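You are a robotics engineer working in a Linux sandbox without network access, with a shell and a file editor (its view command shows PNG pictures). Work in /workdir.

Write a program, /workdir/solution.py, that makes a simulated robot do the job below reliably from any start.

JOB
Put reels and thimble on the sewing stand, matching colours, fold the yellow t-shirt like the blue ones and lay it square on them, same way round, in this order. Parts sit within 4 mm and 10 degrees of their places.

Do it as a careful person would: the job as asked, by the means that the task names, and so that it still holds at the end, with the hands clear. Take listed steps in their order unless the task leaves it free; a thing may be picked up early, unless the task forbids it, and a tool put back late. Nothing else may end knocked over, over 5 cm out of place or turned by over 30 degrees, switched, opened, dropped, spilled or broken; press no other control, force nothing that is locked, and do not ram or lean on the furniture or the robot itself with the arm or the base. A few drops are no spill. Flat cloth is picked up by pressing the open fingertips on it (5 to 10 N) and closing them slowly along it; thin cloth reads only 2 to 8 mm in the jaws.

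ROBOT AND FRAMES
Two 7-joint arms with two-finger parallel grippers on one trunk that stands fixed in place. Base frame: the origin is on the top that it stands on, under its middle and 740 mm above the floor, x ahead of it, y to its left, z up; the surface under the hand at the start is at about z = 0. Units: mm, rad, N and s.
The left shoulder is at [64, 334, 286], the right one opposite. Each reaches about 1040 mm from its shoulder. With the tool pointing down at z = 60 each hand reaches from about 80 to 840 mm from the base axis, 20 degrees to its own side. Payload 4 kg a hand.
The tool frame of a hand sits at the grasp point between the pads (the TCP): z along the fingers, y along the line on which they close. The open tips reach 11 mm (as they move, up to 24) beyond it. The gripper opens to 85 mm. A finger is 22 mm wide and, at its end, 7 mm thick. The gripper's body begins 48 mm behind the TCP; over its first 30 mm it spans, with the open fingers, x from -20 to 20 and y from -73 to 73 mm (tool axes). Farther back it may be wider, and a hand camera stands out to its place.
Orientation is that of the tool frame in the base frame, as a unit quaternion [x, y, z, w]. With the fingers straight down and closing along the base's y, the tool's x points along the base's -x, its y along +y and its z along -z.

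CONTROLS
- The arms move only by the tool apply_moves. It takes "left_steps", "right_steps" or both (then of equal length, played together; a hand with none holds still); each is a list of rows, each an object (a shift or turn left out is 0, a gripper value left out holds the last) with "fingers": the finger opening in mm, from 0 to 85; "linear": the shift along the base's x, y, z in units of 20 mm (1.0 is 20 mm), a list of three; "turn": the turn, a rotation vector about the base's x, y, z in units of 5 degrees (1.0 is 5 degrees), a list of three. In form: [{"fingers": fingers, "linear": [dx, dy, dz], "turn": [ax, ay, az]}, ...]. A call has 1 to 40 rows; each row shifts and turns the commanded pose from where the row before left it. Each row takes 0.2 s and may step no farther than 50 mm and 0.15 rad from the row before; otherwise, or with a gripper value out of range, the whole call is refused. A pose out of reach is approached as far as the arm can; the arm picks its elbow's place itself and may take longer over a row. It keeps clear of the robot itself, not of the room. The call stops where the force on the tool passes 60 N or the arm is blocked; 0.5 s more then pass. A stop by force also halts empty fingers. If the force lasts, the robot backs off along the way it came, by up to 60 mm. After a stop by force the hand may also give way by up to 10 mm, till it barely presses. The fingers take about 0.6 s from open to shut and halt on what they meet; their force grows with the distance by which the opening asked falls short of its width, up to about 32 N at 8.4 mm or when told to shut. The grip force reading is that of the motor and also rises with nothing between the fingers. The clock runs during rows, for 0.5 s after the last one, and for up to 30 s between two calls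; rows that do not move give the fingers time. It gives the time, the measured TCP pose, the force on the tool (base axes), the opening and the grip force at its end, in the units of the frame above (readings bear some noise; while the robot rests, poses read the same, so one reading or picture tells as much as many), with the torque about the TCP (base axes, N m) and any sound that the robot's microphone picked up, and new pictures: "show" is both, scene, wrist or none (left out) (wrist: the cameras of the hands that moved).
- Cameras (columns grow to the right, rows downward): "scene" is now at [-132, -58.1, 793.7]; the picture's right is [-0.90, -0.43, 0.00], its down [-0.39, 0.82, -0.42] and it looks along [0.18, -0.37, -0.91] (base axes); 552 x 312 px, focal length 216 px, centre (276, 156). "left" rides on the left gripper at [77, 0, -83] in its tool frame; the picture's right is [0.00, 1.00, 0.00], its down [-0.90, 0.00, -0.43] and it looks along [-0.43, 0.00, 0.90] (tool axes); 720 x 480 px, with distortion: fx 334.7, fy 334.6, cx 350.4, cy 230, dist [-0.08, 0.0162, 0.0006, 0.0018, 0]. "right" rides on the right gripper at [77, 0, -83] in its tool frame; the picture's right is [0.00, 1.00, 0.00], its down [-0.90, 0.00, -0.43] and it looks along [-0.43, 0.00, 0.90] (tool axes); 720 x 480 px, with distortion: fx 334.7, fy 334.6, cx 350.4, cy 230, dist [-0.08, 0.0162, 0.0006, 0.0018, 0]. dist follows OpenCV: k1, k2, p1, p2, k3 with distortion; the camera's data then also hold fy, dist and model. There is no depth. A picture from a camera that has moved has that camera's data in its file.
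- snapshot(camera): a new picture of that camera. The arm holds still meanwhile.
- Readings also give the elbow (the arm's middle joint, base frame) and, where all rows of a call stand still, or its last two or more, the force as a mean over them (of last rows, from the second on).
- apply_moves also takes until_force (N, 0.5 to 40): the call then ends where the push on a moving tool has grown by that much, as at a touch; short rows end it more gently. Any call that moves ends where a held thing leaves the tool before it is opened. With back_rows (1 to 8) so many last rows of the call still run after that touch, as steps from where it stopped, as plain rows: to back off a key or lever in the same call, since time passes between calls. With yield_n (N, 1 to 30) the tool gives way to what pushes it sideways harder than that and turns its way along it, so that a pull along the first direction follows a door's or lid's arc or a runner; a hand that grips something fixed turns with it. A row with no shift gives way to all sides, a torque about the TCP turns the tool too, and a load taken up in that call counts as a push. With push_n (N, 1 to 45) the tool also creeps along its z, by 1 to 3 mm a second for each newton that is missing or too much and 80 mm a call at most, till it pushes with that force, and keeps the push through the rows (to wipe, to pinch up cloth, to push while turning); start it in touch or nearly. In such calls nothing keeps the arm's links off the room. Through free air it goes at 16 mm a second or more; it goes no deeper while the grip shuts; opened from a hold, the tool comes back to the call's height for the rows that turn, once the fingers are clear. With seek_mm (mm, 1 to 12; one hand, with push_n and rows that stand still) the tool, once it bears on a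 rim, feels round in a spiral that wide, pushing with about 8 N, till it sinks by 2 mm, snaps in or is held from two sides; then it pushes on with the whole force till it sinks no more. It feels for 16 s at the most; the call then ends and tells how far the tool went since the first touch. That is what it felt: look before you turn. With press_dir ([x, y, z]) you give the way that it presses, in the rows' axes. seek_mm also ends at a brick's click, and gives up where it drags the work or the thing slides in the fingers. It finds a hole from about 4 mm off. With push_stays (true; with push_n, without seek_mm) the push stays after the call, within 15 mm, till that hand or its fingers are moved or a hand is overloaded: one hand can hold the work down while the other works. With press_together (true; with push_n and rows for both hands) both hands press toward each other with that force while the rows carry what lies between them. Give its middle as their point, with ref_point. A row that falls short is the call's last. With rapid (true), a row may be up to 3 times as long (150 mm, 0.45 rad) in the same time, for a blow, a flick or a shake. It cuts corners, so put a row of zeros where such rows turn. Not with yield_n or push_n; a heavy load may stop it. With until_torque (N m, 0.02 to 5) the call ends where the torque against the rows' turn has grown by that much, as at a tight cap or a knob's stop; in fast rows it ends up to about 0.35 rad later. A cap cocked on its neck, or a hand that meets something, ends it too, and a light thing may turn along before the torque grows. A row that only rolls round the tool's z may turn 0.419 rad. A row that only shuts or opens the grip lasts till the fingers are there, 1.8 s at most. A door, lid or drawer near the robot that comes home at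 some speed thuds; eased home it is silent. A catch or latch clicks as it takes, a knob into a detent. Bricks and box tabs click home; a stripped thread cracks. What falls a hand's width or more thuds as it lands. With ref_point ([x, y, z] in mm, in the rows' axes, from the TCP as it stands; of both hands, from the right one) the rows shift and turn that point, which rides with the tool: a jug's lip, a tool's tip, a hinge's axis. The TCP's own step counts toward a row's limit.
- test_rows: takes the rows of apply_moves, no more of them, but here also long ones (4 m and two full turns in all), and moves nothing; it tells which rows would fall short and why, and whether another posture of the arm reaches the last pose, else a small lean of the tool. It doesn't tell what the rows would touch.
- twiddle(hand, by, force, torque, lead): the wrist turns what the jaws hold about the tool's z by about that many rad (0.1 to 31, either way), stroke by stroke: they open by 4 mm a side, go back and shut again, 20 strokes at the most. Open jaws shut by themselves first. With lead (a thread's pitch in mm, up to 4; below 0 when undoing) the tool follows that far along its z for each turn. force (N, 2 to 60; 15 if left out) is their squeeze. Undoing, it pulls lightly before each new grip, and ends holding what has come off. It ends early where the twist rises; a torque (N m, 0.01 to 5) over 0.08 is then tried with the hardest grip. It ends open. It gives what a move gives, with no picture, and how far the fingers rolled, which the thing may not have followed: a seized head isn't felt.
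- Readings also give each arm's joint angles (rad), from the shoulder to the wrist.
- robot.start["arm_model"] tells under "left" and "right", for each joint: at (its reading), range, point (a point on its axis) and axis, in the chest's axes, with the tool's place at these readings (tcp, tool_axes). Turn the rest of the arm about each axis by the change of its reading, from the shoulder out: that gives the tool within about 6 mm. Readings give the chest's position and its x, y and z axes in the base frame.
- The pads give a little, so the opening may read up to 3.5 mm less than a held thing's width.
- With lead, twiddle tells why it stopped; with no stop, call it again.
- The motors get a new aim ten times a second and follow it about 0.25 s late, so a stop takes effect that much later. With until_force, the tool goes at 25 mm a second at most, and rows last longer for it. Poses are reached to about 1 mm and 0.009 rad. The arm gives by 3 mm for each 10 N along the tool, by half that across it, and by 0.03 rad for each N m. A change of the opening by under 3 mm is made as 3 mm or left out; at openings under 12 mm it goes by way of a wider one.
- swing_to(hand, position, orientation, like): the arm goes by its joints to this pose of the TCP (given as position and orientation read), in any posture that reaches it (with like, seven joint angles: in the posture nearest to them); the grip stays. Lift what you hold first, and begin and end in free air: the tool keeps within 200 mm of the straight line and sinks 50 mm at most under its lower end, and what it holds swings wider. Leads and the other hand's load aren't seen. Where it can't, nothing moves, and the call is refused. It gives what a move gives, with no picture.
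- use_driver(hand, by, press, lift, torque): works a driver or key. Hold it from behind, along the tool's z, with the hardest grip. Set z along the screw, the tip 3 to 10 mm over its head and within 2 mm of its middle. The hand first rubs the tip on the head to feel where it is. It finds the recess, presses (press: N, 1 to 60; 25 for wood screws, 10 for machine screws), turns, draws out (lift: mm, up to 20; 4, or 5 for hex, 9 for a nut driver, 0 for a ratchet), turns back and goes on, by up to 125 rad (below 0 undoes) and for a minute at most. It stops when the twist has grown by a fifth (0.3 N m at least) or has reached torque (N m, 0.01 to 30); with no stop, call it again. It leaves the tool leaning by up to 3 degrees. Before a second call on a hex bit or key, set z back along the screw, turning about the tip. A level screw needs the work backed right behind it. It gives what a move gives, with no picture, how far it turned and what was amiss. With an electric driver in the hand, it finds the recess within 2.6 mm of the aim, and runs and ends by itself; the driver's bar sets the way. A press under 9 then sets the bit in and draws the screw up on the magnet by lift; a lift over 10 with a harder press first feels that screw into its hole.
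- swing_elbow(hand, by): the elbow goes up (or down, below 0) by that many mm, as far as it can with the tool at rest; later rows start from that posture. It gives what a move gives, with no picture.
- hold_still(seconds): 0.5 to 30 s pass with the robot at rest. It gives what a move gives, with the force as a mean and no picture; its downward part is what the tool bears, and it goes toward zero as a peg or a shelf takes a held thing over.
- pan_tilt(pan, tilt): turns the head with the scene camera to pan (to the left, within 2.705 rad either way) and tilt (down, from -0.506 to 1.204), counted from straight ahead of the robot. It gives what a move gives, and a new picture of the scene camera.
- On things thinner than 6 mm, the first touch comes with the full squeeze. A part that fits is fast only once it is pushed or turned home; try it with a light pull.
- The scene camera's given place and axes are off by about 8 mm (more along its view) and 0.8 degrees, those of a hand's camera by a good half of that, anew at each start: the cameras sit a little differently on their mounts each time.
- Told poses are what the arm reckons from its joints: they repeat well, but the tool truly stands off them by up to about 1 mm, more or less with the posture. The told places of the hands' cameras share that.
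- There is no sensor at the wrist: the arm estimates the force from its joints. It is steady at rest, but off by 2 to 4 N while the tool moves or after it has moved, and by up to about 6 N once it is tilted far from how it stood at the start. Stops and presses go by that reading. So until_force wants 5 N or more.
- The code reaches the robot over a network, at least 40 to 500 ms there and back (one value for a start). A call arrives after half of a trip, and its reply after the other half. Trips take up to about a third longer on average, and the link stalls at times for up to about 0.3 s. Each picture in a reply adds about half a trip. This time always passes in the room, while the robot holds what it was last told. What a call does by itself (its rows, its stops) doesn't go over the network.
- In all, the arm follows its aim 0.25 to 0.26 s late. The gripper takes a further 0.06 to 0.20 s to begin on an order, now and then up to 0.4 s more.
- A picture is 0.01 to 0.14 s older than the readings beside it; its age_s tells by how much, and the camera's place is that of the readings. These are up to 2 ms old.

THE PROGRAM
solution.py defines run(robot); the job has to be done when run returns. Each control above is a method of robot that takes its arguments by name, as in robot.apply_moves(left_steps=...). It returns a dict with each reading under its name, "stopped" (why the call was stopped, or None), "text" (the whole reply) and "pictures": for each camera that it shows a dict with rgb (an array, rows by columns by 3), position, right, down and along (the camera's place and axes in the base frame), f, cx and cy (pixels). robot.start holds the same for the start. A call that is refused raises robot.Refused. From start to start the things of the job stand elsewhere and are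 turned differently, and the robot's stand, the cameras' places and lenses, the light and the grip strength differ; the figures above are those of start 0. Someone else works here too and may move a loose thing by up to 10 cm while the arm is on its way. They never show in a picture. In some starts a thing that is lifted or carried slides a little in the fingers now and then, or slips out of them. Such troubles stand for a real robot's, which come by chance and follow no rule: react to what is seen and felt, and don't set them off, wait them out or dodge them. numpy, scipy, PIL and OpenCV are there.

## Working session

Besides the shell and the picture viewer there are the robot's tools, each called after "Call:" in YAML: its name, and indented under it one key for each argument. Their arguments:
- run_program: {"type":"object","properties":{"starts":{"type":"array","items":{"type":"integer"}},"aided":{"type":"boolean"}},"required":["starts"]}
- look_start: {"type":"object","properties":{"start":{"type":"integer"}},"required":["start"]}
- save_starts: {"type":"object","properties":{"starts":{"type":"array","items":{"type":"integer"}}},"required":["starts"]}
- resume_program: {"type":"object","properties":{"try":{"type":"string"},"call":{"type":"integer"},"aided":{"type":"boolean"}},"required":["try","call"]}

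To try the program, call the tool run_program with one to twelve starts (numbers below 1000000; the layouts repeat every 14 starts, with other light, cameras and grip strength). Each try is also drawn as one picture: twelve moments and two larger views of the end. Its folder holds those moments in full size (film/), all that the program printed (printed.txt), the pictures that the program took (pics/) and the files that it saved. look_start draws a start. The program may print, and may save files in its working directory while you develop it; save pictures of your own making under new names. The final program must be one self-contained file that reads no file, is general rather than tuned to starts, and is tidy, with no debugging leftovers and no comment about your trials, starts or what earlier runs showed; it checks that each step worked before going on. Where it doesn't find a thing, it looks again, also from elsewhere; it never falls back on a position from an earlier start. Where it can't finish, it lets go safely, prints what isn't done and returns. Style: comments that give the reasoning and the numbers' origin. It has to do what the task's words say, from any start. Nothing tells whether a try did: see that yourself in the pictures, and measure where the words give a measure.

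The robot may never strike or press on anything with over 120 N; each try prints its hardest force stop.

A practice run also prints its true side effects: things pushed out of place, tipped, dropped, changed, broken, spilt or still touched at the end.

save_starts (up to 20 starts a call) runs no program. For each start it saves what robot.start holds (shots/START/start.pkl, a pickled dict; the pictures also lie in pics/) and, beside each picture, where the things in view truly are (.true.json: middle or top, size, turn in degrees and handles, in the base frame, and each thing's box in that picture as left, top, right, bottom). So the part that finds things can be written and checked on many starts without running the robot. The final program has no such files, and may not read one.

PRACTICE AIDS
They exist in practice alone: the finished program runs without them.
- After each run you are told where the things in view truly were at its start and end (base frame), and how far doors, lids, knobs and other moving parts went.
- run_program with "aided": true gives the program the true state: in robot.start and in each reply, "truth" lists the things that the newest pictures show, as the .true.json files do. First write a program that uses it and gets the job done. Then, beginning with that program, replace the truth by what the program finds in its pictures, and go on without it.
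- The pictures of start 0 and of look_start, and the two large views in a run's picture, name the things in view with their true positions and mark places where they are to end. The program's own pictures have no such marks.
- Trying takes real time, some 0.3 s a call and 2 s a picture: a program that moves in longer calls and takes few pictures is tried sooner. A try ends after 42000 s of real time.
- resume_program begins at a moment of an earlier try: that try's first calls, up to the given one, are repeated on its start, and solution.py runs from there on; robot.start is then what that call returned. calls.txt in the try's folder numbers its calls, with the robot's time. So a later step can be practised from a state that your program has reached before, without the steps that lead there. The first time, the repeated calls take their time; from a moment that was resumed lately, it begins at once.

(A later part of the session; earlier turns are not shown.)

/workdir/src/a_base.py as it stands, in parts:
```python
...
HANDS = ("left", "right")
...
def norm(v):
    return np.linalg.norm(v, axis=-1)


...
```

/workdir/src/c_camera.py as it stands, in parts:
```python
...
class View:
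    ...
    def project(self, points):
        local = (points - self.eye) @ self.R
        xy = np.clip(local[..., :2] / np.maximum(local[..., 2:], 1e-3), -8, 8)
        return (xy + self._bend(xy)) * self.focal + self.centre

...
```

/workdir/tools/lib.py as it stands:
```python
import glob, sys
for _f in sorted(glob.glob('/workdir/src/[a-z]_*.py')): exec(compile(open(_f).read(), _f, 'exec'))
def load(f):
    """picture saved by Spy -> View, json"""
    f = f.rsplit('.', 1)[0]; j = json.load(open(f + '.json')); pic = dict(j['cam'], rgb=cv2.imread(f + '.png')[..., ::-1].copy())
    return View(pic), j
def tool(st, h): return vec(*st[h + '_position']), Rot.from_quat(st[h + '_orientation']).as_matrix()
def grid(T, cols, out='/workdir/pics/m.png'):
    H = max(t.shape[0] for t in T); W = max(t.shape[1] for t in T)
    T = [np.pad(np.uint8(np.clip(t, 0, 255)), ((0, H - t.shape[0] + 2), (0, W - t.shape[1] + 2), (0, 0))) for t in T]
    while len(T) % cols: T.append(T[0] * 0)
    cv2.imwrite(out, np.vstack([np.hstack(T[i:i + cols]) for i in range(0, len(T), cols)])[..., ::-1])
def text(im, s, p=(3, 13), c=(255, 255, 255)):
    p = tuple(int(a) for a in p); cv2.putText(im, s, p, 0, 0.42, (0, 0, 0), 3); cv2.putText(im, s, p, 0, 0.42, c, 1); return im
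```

View /workdir/pics/m.png

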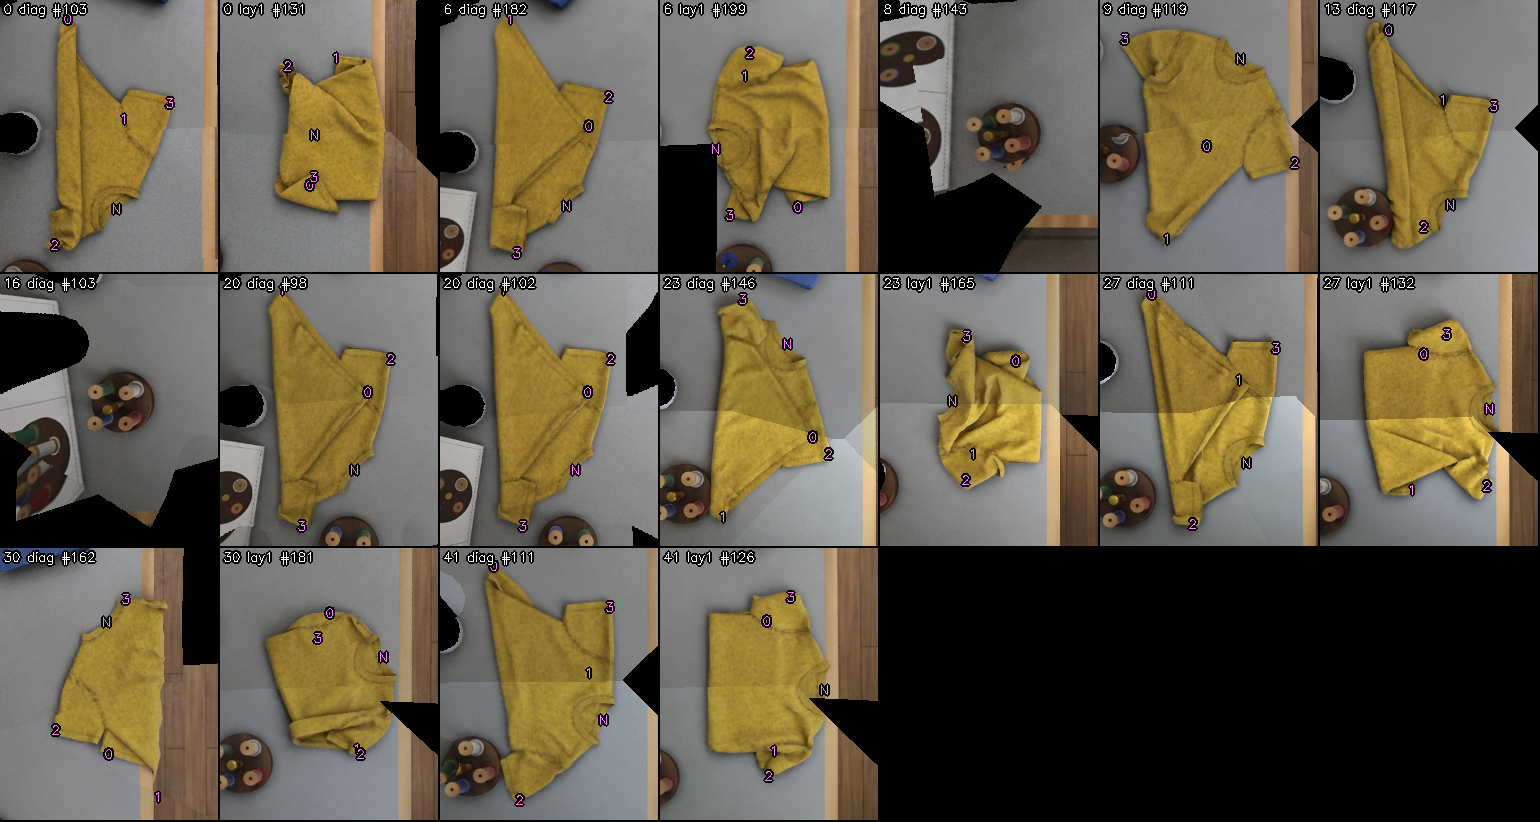

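```bash
cd /workdir && sed -n '/PILE/,$p' runs/015_start0/log.txt | grep -v ' pic ' | sed -E 's/ F\[[^]]*\]//g; s/ q\[[^]]*\]//g' | cut -c1-170
```

```text
   PILE [209.1 109.3  64.7] 0.36
#74 raise_elbow:swing_elbow 0 t159 +2.1 r1 l:[273,24,346] w85.2  ['left hand out of reach, approached as far as the arm can: row 1']
#75 overlook 12 t162 +3.1 r2 l:[221,-30,349] w85.2 r:[133,-574,249] w85.2  
#76 overlook 12 t166 +3.1 r2 l:[176,-78,352] w85.2 r:[185,-487,318] w85.2  
#77 overlook 11 t168 +3.0 r3 l:[153,-103,353] w85.2 r:[213,-442,353] w85.2  
   SHIRT [[182, -308, 2], [208, -286, 1], [206, -171, 1], [208, -329, 1]] [159, -279, 30] 0.21 107.0
#78 make_way 10 t172 +3.4 r2 r:[276,-563,366] w85.2  
#79 make_way 10 t175 +2.8 r2 r:[340,-684,380] w85.2  
#80 grab 10 t178 +2.8 r18 l:[276,-284,67] w45.2  
#81 grab 11 t180 +2.8 r66 l:[276,-284,31] w45.6 stopped in row 10 (left hand): TOUCH 
#82 grab 1 t183 +2.6 r61 l:[277,-284,34] w8.4  
#83 raise_elbow:swing_elbow 0 t184 +1.3 r48 l:[276,-284,34] w8.4  ['left hand out of reach, approached as far as the arm can: row 1']
#84 trail 8 t187 +2.5 r91 l:[285,-271,173] w8.0 r:[289,-515,257] w85.2  
#85 trail 21 t192 +5.3 r175 l:[286,-43,187] w6.8 r:[290,-435,235] w85.2  
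#86 pinch 8 t195 +2.8 r93 r:[256,-230,47] w30.4  
#87 pinch 3 t196 +1.3 r42 r:[256,-230,29] w31.2  
#88 pinch 1 t202 +5.7 r220 r:[258,-228,30] w8.0  
#89 trail 8 t204 +2.5 r95 l:[285,-112,257] w6.8 r:[292,-355,339] w6.8  
#90 trail 23 t210 +5.7 r157 l:[286,-192,236] w85.2 r:[285,-583,186] w6.4  
#91 pinch 5 t212 +2.0 r40 l:[324,-189,47] w29.6  
#92 pinch 3 t213 +1.3 r38 l:[324,-189,26] w29.6  
#93 pinch 1 t215 +1.3 r45 l:[323,-190,26] w2.0  
#94 stretch 8 t217 +2.4 r52 l:[285,-102,345] w2.0 r:[290,-524,347] w6.4  
#95 stretch 19 t221 +4.0 r50 l:[286,-50,344] w2.0 r:[290,-577,346] w6.8 stopped in row 16 (right hand): TOUCH 
   LENGTH 522
#96 lay 9 t226 +4.8 r77 l:[554,-58,377] w2.0 r:[556,-566,378] w6.4  
#97 lay:hold_still  t227 +1.2 r32  
   SHIRT [[554, -59, 353], [526, -287, 190], [534, -568, 379], [556, -271, 101]] [548, -497, 228] 0.21 379.0
#99 lay 20 t232 +5.2 r114 l:[162,-59,42] w2.0 r:[166,-568,42] w6.4  
   SHIRT [[166, -59, 17], [293, -293, 3], [145, -571, 42], [396, -263, 8]] [272, -493, 2] 0.5 43.0
#101 let_go 1 t234 +1.6 r36 l:[163,-59,42] w30.0 r:[166,-567,41] w29.6  
#102 let_go 3 t235 +1.4 r28 l:[153,-58,121] w30.0 r:[165,-572,122] w29.6  
#103 overlook 12 t239 +3.4 r7 l:[263,-172,352] w85.2 r:[321,-512,354] w84.8  
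   SHIRT [[168, -79, 2], [292, -299, 5], [139, -575, 35], [392, -264, 8]] [274, -497, 2] 0.49 42.0
   MATCH [ 279.6 -491.2    3.9] 0.7129668 0.08168196
   OPTION 755.62 812.37 [ 264.5 -456.5    0.     2.3  123.6    0. ] [ 261.7 -392.5   20.     0.   121.6   -0.4] [ 1.6 -1.6]
   OPTION 989.01 1047.08 [ 264.5 -456.5    0.     2.3  123.6    0. ] [ 261.7 -412.5   20.     0.   121.6   -0.4] [ 1.6 -1.6]
   OPTION 1264.2 1317.29 [ 264.5 -456.5    0.    -0.8  123.6    0. ] [ 429.3 -492.5   20.     0.   121.6    0.4] [ 1.6 -1.6]
   OPTION 1872.54 1925.54 [ 264.5 -456.5    0.    -0.8  123.6    0. ] [ 429.3 -472.5   20.     0.   121.6    0.4] [ 1.6 -1.6]
#104 raise_elbow:swing_elbow 0 t245 +6.7 r4 l:[263,-173,352] w85.2  ['left hand out of reach, approached as far as the arm can: row 1']
#105 take 10 t248 +2.7 r2 l:[244,-238,324] w29.6 r:[415,-490,324] w30.0  
#106 take 10 t251 +2.7 r2 l:[224,-322,292] w29.6 r:[505,-460,292] w30.0  
#107 take 10 t254 +3.1 r2 l:[161,-546,212] w29.6 r:[376,-355,217] w30.0  
#108 pinch 10 t257 +2.9 r6 l:[180,-530,43] w29.6 r:[356,-369,46] w30.0  
#109 pinch 3 t258 +1.3 r17 l:[184,-532,29] w30.4 r:[357,-369,27] w30.0  
#110 pinch 1 t264 +5.7 r188 l:[182,-531,28] w3.6 r:[357,-368,27] w2.0  
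#111 raise_elbow:swing_elbow 0 t267 +3.4 r108 l:[182,-531,28] w3.6  ['left hand out of reach, approached as far as the arm can: row 1']
#112 lay 13 t271 +3.5 r102 l:[170,-501,343] w3.2 r:[347,-357,353] w2.0  
#113 lay 13 t274 +3.3 r63 l:[172,-438,417] w3.2 r:[397,-396,433] w2.0  
#114 lay 12 t277 +3.2 r32 l:[222,-341,417] w3.2 r:[424,-472,424] w2.0  
#115 lay 12 t280 +3.2 r61 l:[282,-264,401] w3.2 r:[299,-516,413] w2.0  
#116 lay:hold_still  t281 +1.1 r27  
   SHIRT [[327, -519, 9], [295, -230, 97], [320, -257, 385], [340, -511, 314]] [250, -408, 293] 0.17 397.0
#118 lay 11 t285 +3.6 r69 l:[303,-266,390] w2.8 r:[319,-515,398] w2.0  
#119 raise_elbow:swing_elbow 0 t286 +1.2 r22 l:[304,-266,390] w2.8  ['left hand out of reach, approached as far as the arm can: row 1']
#120 lay 11 t289 +2.9 r56 l:[326,-268,379] w2.8 r:[339,-513,384] w2.0  
#121 raise_elbow:swing_elbow 0 t292 +2.5 r47 l:[326,-268,380] w2.8  ['left hand out of reach, approached as far as the arm can: row 1']
#122 lay 11 t295 +3.0 r40 l:[350,-269,368] w2.8 r:[359,-513,370] w2.0  
#123 lay 11 t298 +2.9 r29 l:[374,-270,357] w2.4 r:[379,-512,356] w2.0  
#124 lay 10 t300 +2.7 r26 l:[437,-270,221] w2.4 r:[438,-511,219] w2.0  
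#125 raise_elbow:swing_elbow 0 t302 +1.6 r24 l:[436,-271,220] w2.4  ['left hand out of reach, approached as far as the arm can: row 1']
#126 lay 10 t305 +2.8 r47 l:[260,-269,36] w2.8 r:[258,-516,34] w2.0  
   SHIRT [[331, -511, 1], [390, -231, 12], [276, -256, 32], [339, -493, 24]] [339, -399, 5] 0.43 46.0
#128 let_go 1 t306 +1.6 r17 l:[260,-269,36] w29.6 r:[258,-516,34] w30.0  
#129 let_go 3 t308 +1.3 r11 l:[254,-264,115] w29.6 r:[243,-526,111] w30.0  
#130 overlook 9 t310 +2.6 r4 l:[294,-258,235] w84.8 r:[297,-550,232] w85.2  
#131 overlook 9 t313 +2.8 r3 l:[332,-252,353] w84.8 r:[350,-574,354] w85.2  
   SHIRT [[331, -511, 2], [390, -232, 12], [283, -250, 46], [341, -494, 24]] [341, -400, 3] 0.43 50.0
   SHIRT [[331, -511, 2], [390, -232, 12], [283, -250, 46], [341, -494, 24]] [341, -400, 3] 0.43 50.0
```

```bash
cd /workdir && cat > tools/peek.py <<'EOF'
"""peek.py run cols starts... : crops of the scene pictures about the hands"""
exec(open('/workdir/tools/lib.py').read())
T = []; cols = int(sys.argv[2]); skip = int(os.environ.get('SKIP', 0))
for s in sys.argv[3:]:
    row = []
    for f in sorted(glob.glob(f'/workdir/runs/{sys.argv[1]}_start{s}/v*_scene_*.png')):
        tag = f[:-4].split('_')[-1]
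        if tag not in os.environ.get('TAGS', 'hang,laid').split(','): continue
        v, j = load(f); c = np.mean([j['st'][h + '_position'] for h in HANDS], 0); c[2] *= 0.55
        uv = np.int32(v.project(c)); r = int(216 * 300 / norm(c - v.eye)); im = np.pad(v.rgb, ((400, 400), (400, 400), (0, 0)))[uv[1] + 400 - r:uv[1] + 400 + r, uv[0] + 400 - r:uv[0] + 400 + r]
        row.append(text(np.uint8(np.clip(cv2.resize(im, (260, 260), interpolation=cv2.INTER_CUBIC) * 1.3, 0, 255)), f'{s} {tag} #{j["call"]}'))
    T += row[skip:] if skip >= 0 else row[skip:]
grid(T, cols)
EOF
SKIP=-3 python3 tools/peek.py 015 6 0 6 23 27 30 41 16 8
```

```text
(no output)
```

View /workdir/pics/m.png

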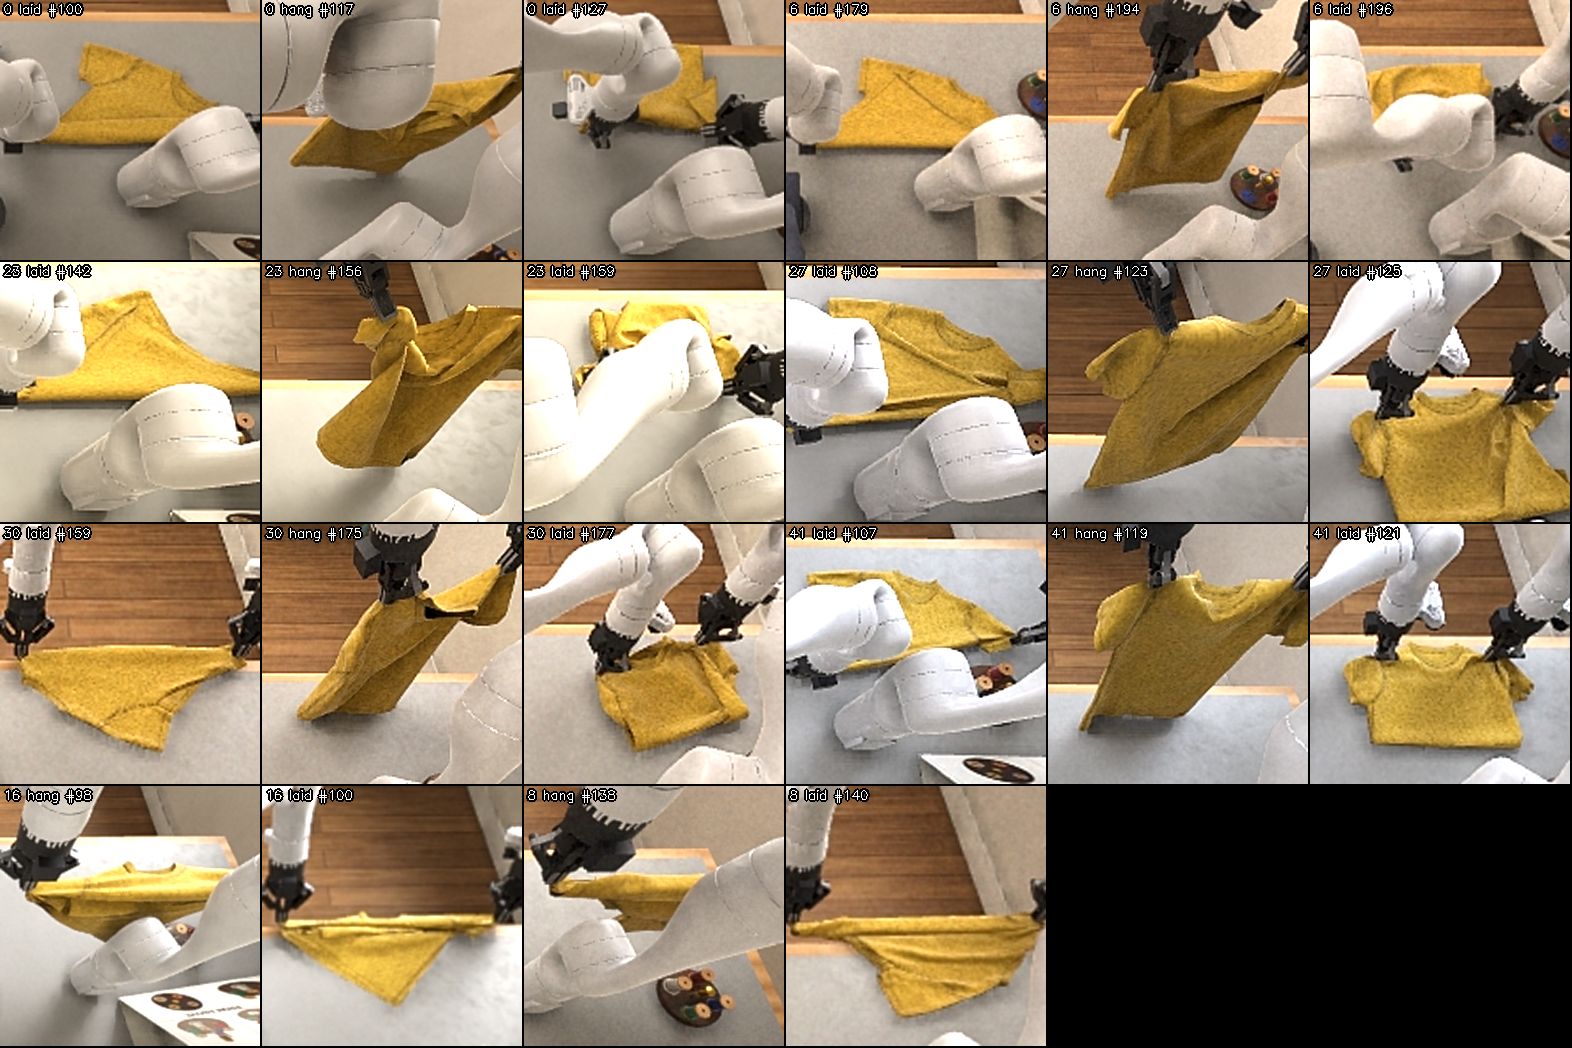

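```bash
cd /workdir && wc -l src/*.py exp/*.py tools/*.py && cat src/a_base.py src/b_motion.py
```

```text
    99 src/a_base.py
   356 src/b_motion.py
   220 src/c_camera.py
   288 src/d_find.py
   117 src/e_scene.py
   271 src/f_parts.py
    70 src/g_outline.py
   143 src/h_pair.py
   148 src/i_shirt.py
    53 src/z_dev.py
    35 exp/c1.py
    20 exp/common.py
    19 exp/e1.py
    20 exp/e2.py
    42 exp/e3.py
    36 exp/e4.py
    50 exp/e5.py
    52 exp/e6.py
   148 exp/e7.py
   149 exp/e8.py
   142 exp/olddev.py
    44 exp/r1.py
    27 exp/r2.py
    14 exp/s1.py
     4 tools/dry.py
    48 tools/dryc.py
    61 tools/fake.py
    14 tools/lib.py
    23 tools/mont.py
    54 tools/ortho.py
    13 tools/peek.py
    12 tools/wdraw.py
  2792 total
from collections import namedtuple
from contextlib import suppress
from copy import copy

import cv2
import numpy as np
from scipy import ndimage
from scipy.optimize import least_squares, linear_sum_assignment
from scipy.spatial import cKDTree
from scipy.spatial.transform import Rotation as Rot

HANDS = ("left", "right")
OTHER = {"left": "right", "right": "left"}
SIDE = {"left": 1, "right": -1}
X, Y, UP = np.eye(3)


class Trouble(Exception):
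    """A step did not work out; the caller looks again and starts it anew."""


# ---------------------------------------------------------------- geometry

def vec(*values):
    return np.array(values, float)


def norm(v):
    return np.linalg.norm(v, axis=-1)


def unit(v):
    v = np.asarray(v, float)
    return v / (norm(v)[..., None] + 1e-12)


def at(p, z=0.0):
    """The point over or under p at height z."""
    return vec(p[0], p[1], z)


def wrap(angle):
    return (angle + np.pi) % (2 * np.pi) - np.pi


def bearing(v):
    return np.arctan2(v[1], v[0])


def toward(angle):
    return vec(np.cos(angle), np.sin(angle), 0)


def pointing(yaw, pitch):
    return np.stack([np.cos(yaw) * np.cos(pitch), np.sin(yaw) * np.cos(pitch), np.sin(pitch)], -1)


def turn(axis, angle):
    return Rot.from_rotvec(unit(axis) * angle).as_matrix()


def turn_between(first, second):
    """Rotation vector, in base axes, that takes one orientation to another."""
    return Rot.from_matrix(second @ first.T).as_rotvec()


def tool_axes(fingers, camera):
    """Orientation with the fingers along one direction and the camera to the side of another."""
    z = unit(fingers)
    x = unit(camera - z * (z @ camera))
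    return np.stack([x, np.cross(z, x), z], 1)


def ring(radius, z=0.0, count=12):
    angles = np.arange(count) * 2 * np.pi / count
    return np.stack([radius * np.cos(angles), radius * np.sin(angles), np.full(count, z, float)], 1)


def combinations(*ranges):
    """One row for each way to take a value from every range."""
    return np.stack(np.meshgrid(*ranges, indexing="ij"), -1).reshape(-1, len(ranges)).astype(float)


def placed(points, poses):
    """The points of a thing that stands at (x, y, yaw); for many poses, one set for each."""
    points, poses = np.asarray(points, float), np.asarray(poses, float)
    x, y, yaw = (poses[..., k].reshape(poses.shape[:-1] + (1,) * (points.ndim - 1)) for k in range(3))
    u, v, w = np.moveaxis(points, -1, 0)
    return np.stack([x + u * np.cos(yaw) - v * np.sin(yaw), y + u * np.sin(yaw) + v * np.cos(yaw), w + 0 * x], -1)


def climb(score, start, spans, rounds=4):
    """The best of ever finer grids about `start`, and its score."""
    steps = combinations(*[(0, -0.5, 0.5, -1, 1) if span else (0,) for span in spans]) * spans
    for k in range(rounds):
        trials = start + steps * 0.45 ** k
        values = score(trials)
        start = trials[values.argmax()]
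    return start, values.max()


# ---------------------------------------------------------------- the arms

TIP = 24.0          # shut fingertips reach this far beyond the TCP (data sheet)
BITE = 17.0         # pinched cloth sits this far beyond the TCP, just inside the tips

# A waypoint: the point `reach` mm along the fingers goes to p.  R is the wished
# orientation; `firm` weighs it about the tool's x, y and z, so that a hand that
# is far out or close to its own base may lean where the step allows it.
Key = namedtuple("Key", "p R fingers firm reach", defaults=(None, None, (1, 1, 1), 0.0))
EXACT = (40, 40, 40)


def finger_reach(opening):
    """How far the tips stand beyond the TCP: they swing on an arc, from 24 mm shut to 11 mm open."""
    return TIP - 13.0 * (opening / 85.0) ** 2.5


class Arm:
    """Kinematics from robot.start["arm_model"], with balls for the arm's bulk."""

    # (link, height in the upright arm above the shoulder, radius), sized from pictures of the arm
    LINK_BALLS = ((1, 105, 50), (1, 210, 48), (2, 315, 48), (2, 421, 58),
                  (3, 525, 46), (3, 630, 42), (4, 735, 48), (5, 810, 42))
    # (x, y, z in the tool frame, radius): flange, its sensor head, gripper body,
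    # knuckles, hand camera and, last, the fingers
    TOOL_BALLS = ((0, 0, -165, 44), (55, 25, -165, 24), (55, -25, -165, 24), (-35, 0, -125, 30),
                  (0, 0, -100, 42), (0, 42, -62, 24), (0, -42, -62, 24), (82, 0, -93, 28),
                  (0, 0, -25, 24), (0, 0, 8, 15))

    def __init__(self, hand, model, chest):
        self.side = SIDE[hand]
        self.limits = np.array(model["range"], float)
        self.rest = np.array(model["at"], float)
        self.points = np.array(model["point"]) + chest
        self.cross = np.array([np.cross(np.eye(3), a) for a in unit(model["axis"])])
        self.tcp = np.array(model["tcp"]) + chest
        self.axes = Rot.from_matrix(np.array(model["tool_axes"]).T).as_matrix()
        self.shoulder = at(self.points[0], self.points[1, 2])
        R, t = (a[0] for a in self._links(np.zeros((1, 7))))
        self.link = np.array([b[0] for b in self.LINK_BALLS] + [6] * len(self.TOOL_BALLS))
        self.radius = np.array([b[-1] for b in self.LINK_BALLS + self.TOOL_BALLS], float)
        self.centres = np.array([R[k].T @ (self.shoulder + h * UP - t[k]) for k, h, _ in self.LINK_BALLS]
                                + [self.tcp + self.axes @ b[:3] for b in self.TOOL_BALLS])

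    def _links(self, Q):
        angle = (Q - self.rest)[:, :, None, None]
        R = np.eye(3) + np.sin(angle) * self.cross + (1 - np.cos(angle)) * (self.cross @ self.cross)
        t = self.points[..., None] - R @ self.points[..., None]
        for k in range(1, 7):
            t[:, k] = R[:, k - 1] @ t[:, k] + t[:, k - 1]
            R[:, k] = R[:, k - 1] @ R[:, k]
        return R, t[..., 0]

    def poses(self, Q):
        """TCP, tool axes and ball centres for each row of joint angles."""
        R, t = self._links(Q)
        balls = (R[:, self.link] @ self.centres[..., None])[..., 0] + t[:, self.link]
        return R[:, 6] @ self.tcp + t[:, 6], R[:, 6] @ self.axes, balls

    def pose(self, q):
        return tuple(a[0] for a in self.poses(q[None]))

    def elbow_up(self, tcp, R):
        """Closed-form posture with the elbow on top; it ignores the links' 12 mm offsets."""
        upper, fore, hand = (norm(a - b) for a, b in ((self.points[3], self.points[1]),
                                                      (self.points[5], self.points[3]),
                                                      (self.tcp, self.points[5])))
        wrist = tcp - hand * R[:, 2] - self.shoulder
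        bend = np.arccos(np.clip((wrist @ wrist - upper ** 2 - fore ** 2) / (2 * upper * fore), -0.8, 0.9))
        lift = (np.arctan2(norm(wrist[:2]), wrist[2])
                - np.arctan2(fore * np.sin(bend), upper + fore * np.cos(bend)))
        W = turn(Y, -lift - bend) @ turn(UP, -bearing(wrist)) @ R * (-1, -1, 1)
        q = vec(-self.side * bearing(wrist), lift, 0, bend, self.side * np.arctan2(W[1, 2], W[0, 2]),
                np.arccos(np.clip(W[2, 2], -1, 1)), self.side * np.arctan2(W[2, 1], -W[2, 0]))
        return np.clip(q, *self.limits.T)


class Room:
    """What the arms keep off: the top, upright cylinders on it, and walls."""

    def __init__(self, arms):
        # x, y, radius, height: the head's mast with its bracket, and the arms' feet
        self.fixed = [(0, 0, 35, 900), (35, 0, 45, 120)] + [(*a.shoulder[:2], 55, 340) for a in arms]
        self.things = {}
        self.low, self.high = vec(-2000, -2000), vec(2000, 2000)

    def gap(self, points):
        posts = np.array(self.fixed + [c for group in self.things.values() for c in group], float)
        out = norm(points[..., None, :2] - posts[:, :2]) - posts[:, 2]
        over = points[..., None, 2] - posts[:, 3]
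        gap = np.hypot(np.maximum(out, 0), np.maximum(over, 0)) + np.minimum(np.maximum(out, over), 0)
        walls = np.minimum(points[..., :2] - self.low, self.high - points[..., :2])
        return np.minimum(gap.min(-1), walls.min(-1))


class Body:
    """The robot's newest readings, and moves through waypoints for one hand or both."""

    CLEARANCE = 14.0
    # Kept from each joint's ends, because the robot places the elbow a little
    # differently from this model.  The upper arm stays off the vertical, the
    # elbow off the stretched arm, and the wrist bends one way only.
    SPARE = np.array([(0.3, 0.3), (2.42, 0.3), (0.5, 0.5), (0.35, 0.1), (0.3, 0.3), (2.4, 0.1), (0.2, 0.2)])

    def __init__(self, robot):
        self.robot = robot
        self.state = dict(robot.start)
        chest = vec(*self.state["chest position"])
        self.arm = {h: Arm(h, self.state["arm_model"][h], chest) for h in HANDS}
        self.room = Room(self.arm.values())
        self.jammed = set()

    def call(self, control, **arguments):
        reply = getattr(self.robot, control)(**arguments)
        self.state.update(reply)
        return reply

    def position(self, hand, reach=0.0):
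        return vec(*self.state[hand + "_position"]) + reach * self.axes(hand)[:, 2]

    def axes(self, hand):
        return Rot.from_quat(self.state[hand + "_orientation"]).as_matrix()

    def joints(self, hand):
        return vec(*self.state[hand + "_joint angles"])

    def opening(self, hand):
        return self.state[hand + "_grip_width"]

    def force(self, hand):
        return vec(*self.state[hand + "_ft_force"])

    def _strain(self, hand, Q, key, other):
        """Weighted misfits of the postures Q for a waypoint; `other` holds the other arm's balls."""
        arm = self.arm[hand]
        tcp, R, balls = arm.poses(Q)
        twist = Rot.from_matrix(key.R.T @ R).as_rotvec()
        low, high = arm.limits[:, 0] + self.SPARE[:, 0], arm.limits[:, 1] - self.SPARE[:, 1]
        gap = self.room.gap(balls)
        gap[:, :-2] = np.minimum(gap[:, :-2], balls[:, :-2, 2] + 6)
        gap[:, [0, -2, -1]] = np.inf  # the arm is joined to its foot, and the fingers are meant to touch
        tool = slice(len(arm.LINK_BALLS), None)
        own = norm(balls[:, tool, None] - balls[:, None, :3]) - arm.radius[:3]
        gap[:, tool] = np.minimum(gap[:, tool], own.min(-1))
        crowding = [np.maximum(self.CLEARANCE + arm.radius - gap, 0)]
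        if other is not None:
            apart = (norm(balls[:, :, None] - other) - arm.radius).min(-1)
            crowding.append(np.maximum(self.CLEARANCE + 10 + arm.radius - apart, 0))
        return np.hstack([0.5 * (tcp + key.reach * R[:, :, 2] - key.p), twist * key.firm,
                          30 * (np.maximum(Q - high, 0) + np.minimum(Q - low, 0)),
                          1.5 * Q[:, 2:3] * (0.25 + np.abs(np.sin(Q[:, 1:2]))), 0.12 * np.hstack(crowding)])

    def _settle(self, hand, q, key, other, rounds):
        """Damped Gauss-Newton steps on the strain; gives the posture and its cost."""
        probe = np.vstack([np.zeros(7), 1e-4 * np.eye(7)])
        shares = vec(0, 0.1, 0.3, 0.6, 1)[:, None]
        for _ in range(rounds):
            strain = self._strain(hand, q + probe, key, other)
            slope = (strain[1:] - strain[0]) / 1e-4
            step = -np.linalg.solve(slope @ slope.T + 0.02 * np.eye(7), slope @ strain[0])
            trials = q + shares * step * min(1, 0.4 / (np.abs(step).max() + 1e-9))
            # The position weighs so much that each trial is first pulled back onto it.
            tcp, R, _ = self.arm[hand].poses(trials)
            aim = strain[0, :3] + (trials - q) @ slope[:, :3]
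            trials += (aim - 0.5 * (tcp + key.reach * R[:, :, 2] - key.p)) @ np.linalg.pinv(slope[:, :3], 0.02)
            costs = (self._strain(hand, trials, key, other) ** 2).sum(1)
            q, cost = trials[costs.argmin()], costs.min()
            if costs[0] - cost < 1e-4:
                break
        return q, cost

    def posture(self, hand, key, near=None, other=None, rounds=20):
        """The best posture for a waypoint and its cost: about the square of the lean it needs, in rad."""
        seeds = [self.arm[hand].elbow_up(key.p - key.reach * key.R[:, 2], key.R)]
        if near is not None and np.abs(near - seeds[0]).max() > 0.7:
            seeds.append(near)
        found = [self._settle(hand, q, key, other, rounds) for q in seeds]
        travel = [0 if near is None else 0.01 * norm(q - near) ** 2 for q, _ in found]
        return found[np.argmin([cost + way for (_, cost), way in zip(found, travel)])]

    def balls(self, hand, q=None):
        return self.arm[hand].pose(self.joints(hand) if q is None else q)[2]

    def _postures(self, starts, keys):
        """Postures of both arms at a waypoint for each hand that moves, and what they cost."""
        ends, costs = dict(starts), {}
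        for h in keys:
            ends[h] = self.posture(h, keys[h], starts[h])[0]
        for h in list(keys) * len(keys):
            ends[h], costs[h] = self._settle(h, ends[h], keys[h], self.balls(OTHER[h], ends[OTHER[h]]), 6)
        return ends, sum(costs.values())

    def effort(self, ways):
        """How awkward a plan is.  Beyond its first waypoint the wrist must not have to unwind."""
        postures, total = {h: self.joints(h) for h in HANDS}, 0.0
        for index, keys in enumerate(zip(*ways.values())):
            ends, cost = self._postures(postures, dict(zip(ways, keys)))
            travel = max(np.abs(ends[h] - postures[h]).max() for h in ways)
            total += cost + 0.01 * travel ** 2 + 50 * (index > 0 and travel > np.pi)
            total += 0.003 * sum(ends[h][6] ** 2 for h in ways)
            postures = ends
        return total

    def _leg(self, starts, keys, step):
        """Postures, row by row, on the straight way from the postures `starts` to a waypoint for each hand."""
        ends = self._postures(starts, keys)[0]
        ways, count = {}, 1
        for h, key in keys.items():
            tcp, R, _ = self.arm[h].pose(starts[h])
            p, spin = tcp + key.reach * R[:, 2], turn_between(R, self.arm[h].pose(ends[h])[1])
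            # The shortest turn may run the wrist into its stop; then the joints show the way.
            halfway = self.arm[h].pose((starts[h] + ends[h]) / 2)[1]
            by_joints = norm(turn_between(turn(spin, norm(spin) / 2) @ R, halfway)) > 0.5
            ways[h] = p, R, spin, by_joints
            angle = np.abs(ends[h] - starts[h]).max() if by_joints else norm(spin)
            count = int(max(count, np.ceil(norm(key.p - p) / step), np.ceil(angle / 0.13)))
        now, track = dict(starts), []
        for share in np.arange(1, count + 1) / count:
            for h, (p, R, spin, by_joints) in ways.items():
                wish = (self.arm[h].pose(starts[h] + share * (ends[h] - starts[h]))[1] if by_joints
                        else turn(spin, share * norm(spin)) @ R)
                key = keys[h]._replace(p=p + share * (keys[h].p - p), R=wish, firm=np.maximum(keys[h].firm, 3))
                now[h] = self._settle(h, now[h] + (ends[h] - starts[h]) / count, key,
                                      self.balls(OTHER[h], now[OTHER[h]]), 3)[0]
            track.append(dict(now))
        return track

    def rows(self, ways, step=45.0):
        """Rows for apply_moves that take each hand through its list of waypoints."""
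        postures = {h: self.joints(h) for h in HANDS}
        last = {h: (self.position(h), self.axes(h)) for h in ways}
        rows = {h: [] for h in ways}
        for keys in zip(*ways.values()):
            keys = {h: k if k.R is not None else k._replace(R=last[h][1]) for h, k in zip(ways, keys)}
            origin = {h: last[h][0] + k.reach * last[h][1][:, 2] for h, k in keys.items()}
            track = self._leg(postures, keys, step)
            for index, postures in enumerate(track):
                steps = {}
                for h, key in keys.items():
                    R = self.arm[h].pose(postures[h])[1]
                    if index == len(track) - 1 and norm(turn_between(R, key.R)) < 0.01:
                        R = key.R
                    tcp = origin[h] + (index + 1) / len(track) * (key.p - origin[h]) - key.reach * R[:, 2]
                    steps[h] = tcp - last[h][0], turn_between(last[h][1], R)
                    last[h] = tcp, R
                # A row may step 50 mm and 0.15 rad, in units of 20 mm and 5 degrees.
                parts = int(max(max(norm(s) / 49.5, norm(w) / 0.149) for s, w in steps.values())) + 1
                for h, (shift, spin) in steps.items():
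                    row = {"linear": (shift / parts / 20).tolist(), "turn": (np.degrees(spin) / parts / 5).tolist()}
                    if keys[h].fingers is not None:
                        row["fingers"] = float(keys[h].fingers)
                    rows[h] += [row] * parts
        return rows

    def play(self, rows, show="none", **options):
        """Runs rows, at most 40 or about 70 degrees of turning to a call; a stop not asked for is a trouble."""
        count = len(next(iter(rows.values())))
        turning = max(sum(norm(row.get("turn", [0])) for row in r) for r in rows.values())
        for some in np.array_split(np.arange(count), max(-(-count // 40), round(turning / 14))):
            for hand in rows if turning > 1 else ():
                self.raise_elbow(hand)
            reply = self.call("apply_moves", **{h + "_steps": [r[k] for k in some] for h, r in rows.items()},
                              show=show if some[-1] == count - 1 else "none", **options)
            if reply["stopped"]:
                self.jammed.update(h for h in rows if "blocked" in reply["stopped"])
                if "until_force" not in options and "push_n" not in options:
                    raise Trouble(reply["stopped"])
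                break
        return reply

    def raise_elbow(self, hand):
        """Turns of the tool swing the elbow sideways, while the plans count on it being within 10 cm of the top."""
        q = self.joints(hand)
        if abs(q[2]) * (0.25 + abs(np.sin(q[1]))) > 0.42:
            self.call("swing_elbow", hand=hand, by=150)

    def move(self, ways, step=45.0, **options):
        ways = {h: [way] if isinstance(way, Key) else way for h, way in ways.items()}
        reply = self.play(self.rows(ways, step), **options)
        for h, way in ways.items():
            if not reply["stopped"] and norm(self.position(h, way[-1].reach) - way[-1].p) > 25:
                self.jammed.add(h)
                raise Trouble(f"the {h} hand did not get where it should")
        return reply

    def _snags(self, hand, way):
        """How deep the arm would cut into a margin of 6 mm around anything, row by row."""
        arm, postures, depths = self.arm[hand], {h: self.joints(h) for h in HANDS}, []
        other = self.balls(OTHER[hand])
        for key in way:
            for postures in self._leg(postures, {hand: key}, 45.0):
                balls = self.balls(hand, postures[hand])
                gap = np.minimum(self.room.gap(balls), (norm(balls[:, None] - other) - arm.radius).min(1))
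                # The robot's own guard stops a hand some 35 mm sooner at the foot of its arm.
                foot = norm(balls[:, :2] - arm.shoulder[:2]) - 90 + np.maximum(balls[:, 2] - 340, 0)
                gap[len(arm.LINK_BALLS):] = np.minimum(gap, foot)[len(arm.LINK_BALLS):]
                depths.append(np.maximum(arm.radius + 6 - gap, 0)[1:].max())
        return depths

    def travel(self, hand, *keys, **options):
        """A move that goes round whatever stands in the straight way to its first waypoint."""
        here, goal = self.position(hand), keys[0].p
        halfway = self.arm[hand].pose((self.joints(hand) + self.posture(hand, keys[0])[0]) / 2)
        aside, best = unit(np.cross(UP, goal - here)), ([], self._snags(hand, keys[:1]))
        vias = [at(halfway[0], max(here[2], goal[2])), at(halfway[0], 380)]
        for via in vias + [(here + goal) / 2 + d * aside + 40 * UP for d in (110, -110, 240, -240)]:
            if any(best[1]):
                detour = [Key(via, halfway[1], keys[0].fingers)]
                best = min(best, (detour, self._snags(hand, detour + [keys[0]])), key=lambda way: sum(way[1]))
        if max(best[1]) > max(best[1][0], min(best[1][-1], 35), 16):  # the balls are 10 mm bulkier than the arm
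            raise Trouble(f"there is no free way for the {hand} hand")
        return self.move({hand: best[0] + list(keys)}, **options)

    def rest(self, hand, outward=0.1, reach=450, height=380):
        way = toward(SIDE[hand] * outward)
        return Key(at(self.arm[hand].shoulder + reach * way, height), tool_axes(-UP, way))

    def make_way(self, hand, keys):
        """Takes the other arm out of the room that this one needs at these waypoints."""
        other, radius = OTHER[hand], self.arm[hand].radius
        needed = np.array([self.balls(hand, self.posture(hand, key)[0]) for key in keys])

        def gap(q):
            return (norm(needed[:, :, None] - self.balls(other, q)) - radius - radius[:, None]).min()

        if gap(None) < 110:
            rests = [self.rest(other, a, *place) for a in (-0.3, 0.1, 0.5, 0.9) for place in ((300, 450), (450, 380))]
            costs = [cost + max(130 - gap(q), 0) / 100 + 0.01 * norm(q - self.joints(other))
                     for q, cost in (self.posture(other, rest, other=self.balls(hand)) for rest in rests)]
            self.travel(other, rests[np.argmin(costs)])

    def unjam(self):
        """Brings an arm that rows could not move on back to rest by its joints."""
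        while self.jammed:
            hand = self.jammed.pop()
            rest = self.rest(hand)
            for _ in range(3):
                away = 25 * unit(at(self.position(hand) - self.arm[hand].shoulder)) + 35 * UP
                self.call("apply_moves", **{hand + "_steps": [{"linear": (away / 20).tolist()}] * 2})
                with suppress(self.robot.Refused):
                    self.call("swing_to", hand=hand, position=rest.p.tolist(), like=self.posture(hand, rest)[0].tolist(),
                              orientation=Rot.from_matrix(rest.R).as_quat().tolist())
                    break

    def shift(self, shifts, step=45.0, fingers=None, **options):
        """A straight move of each hand by its own vector, without a turn."""
        count = int(max(norm(s) for s in shifts.values()) / step) + 1
        grip = {} if fingers is None else {"fingers": float(fingers)}
        return self.play({h: [{"linear": (s / count / 20).tolist(), **grip}] * count
                          for h, s in shifts.items()}, **options)

    def grip(self, hands, *openings):
        """Takes the fingers through the openings given, a row for each."""
        return self.play({h: [{"fingers": float(w)} for w in openings] for h in hands})
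```

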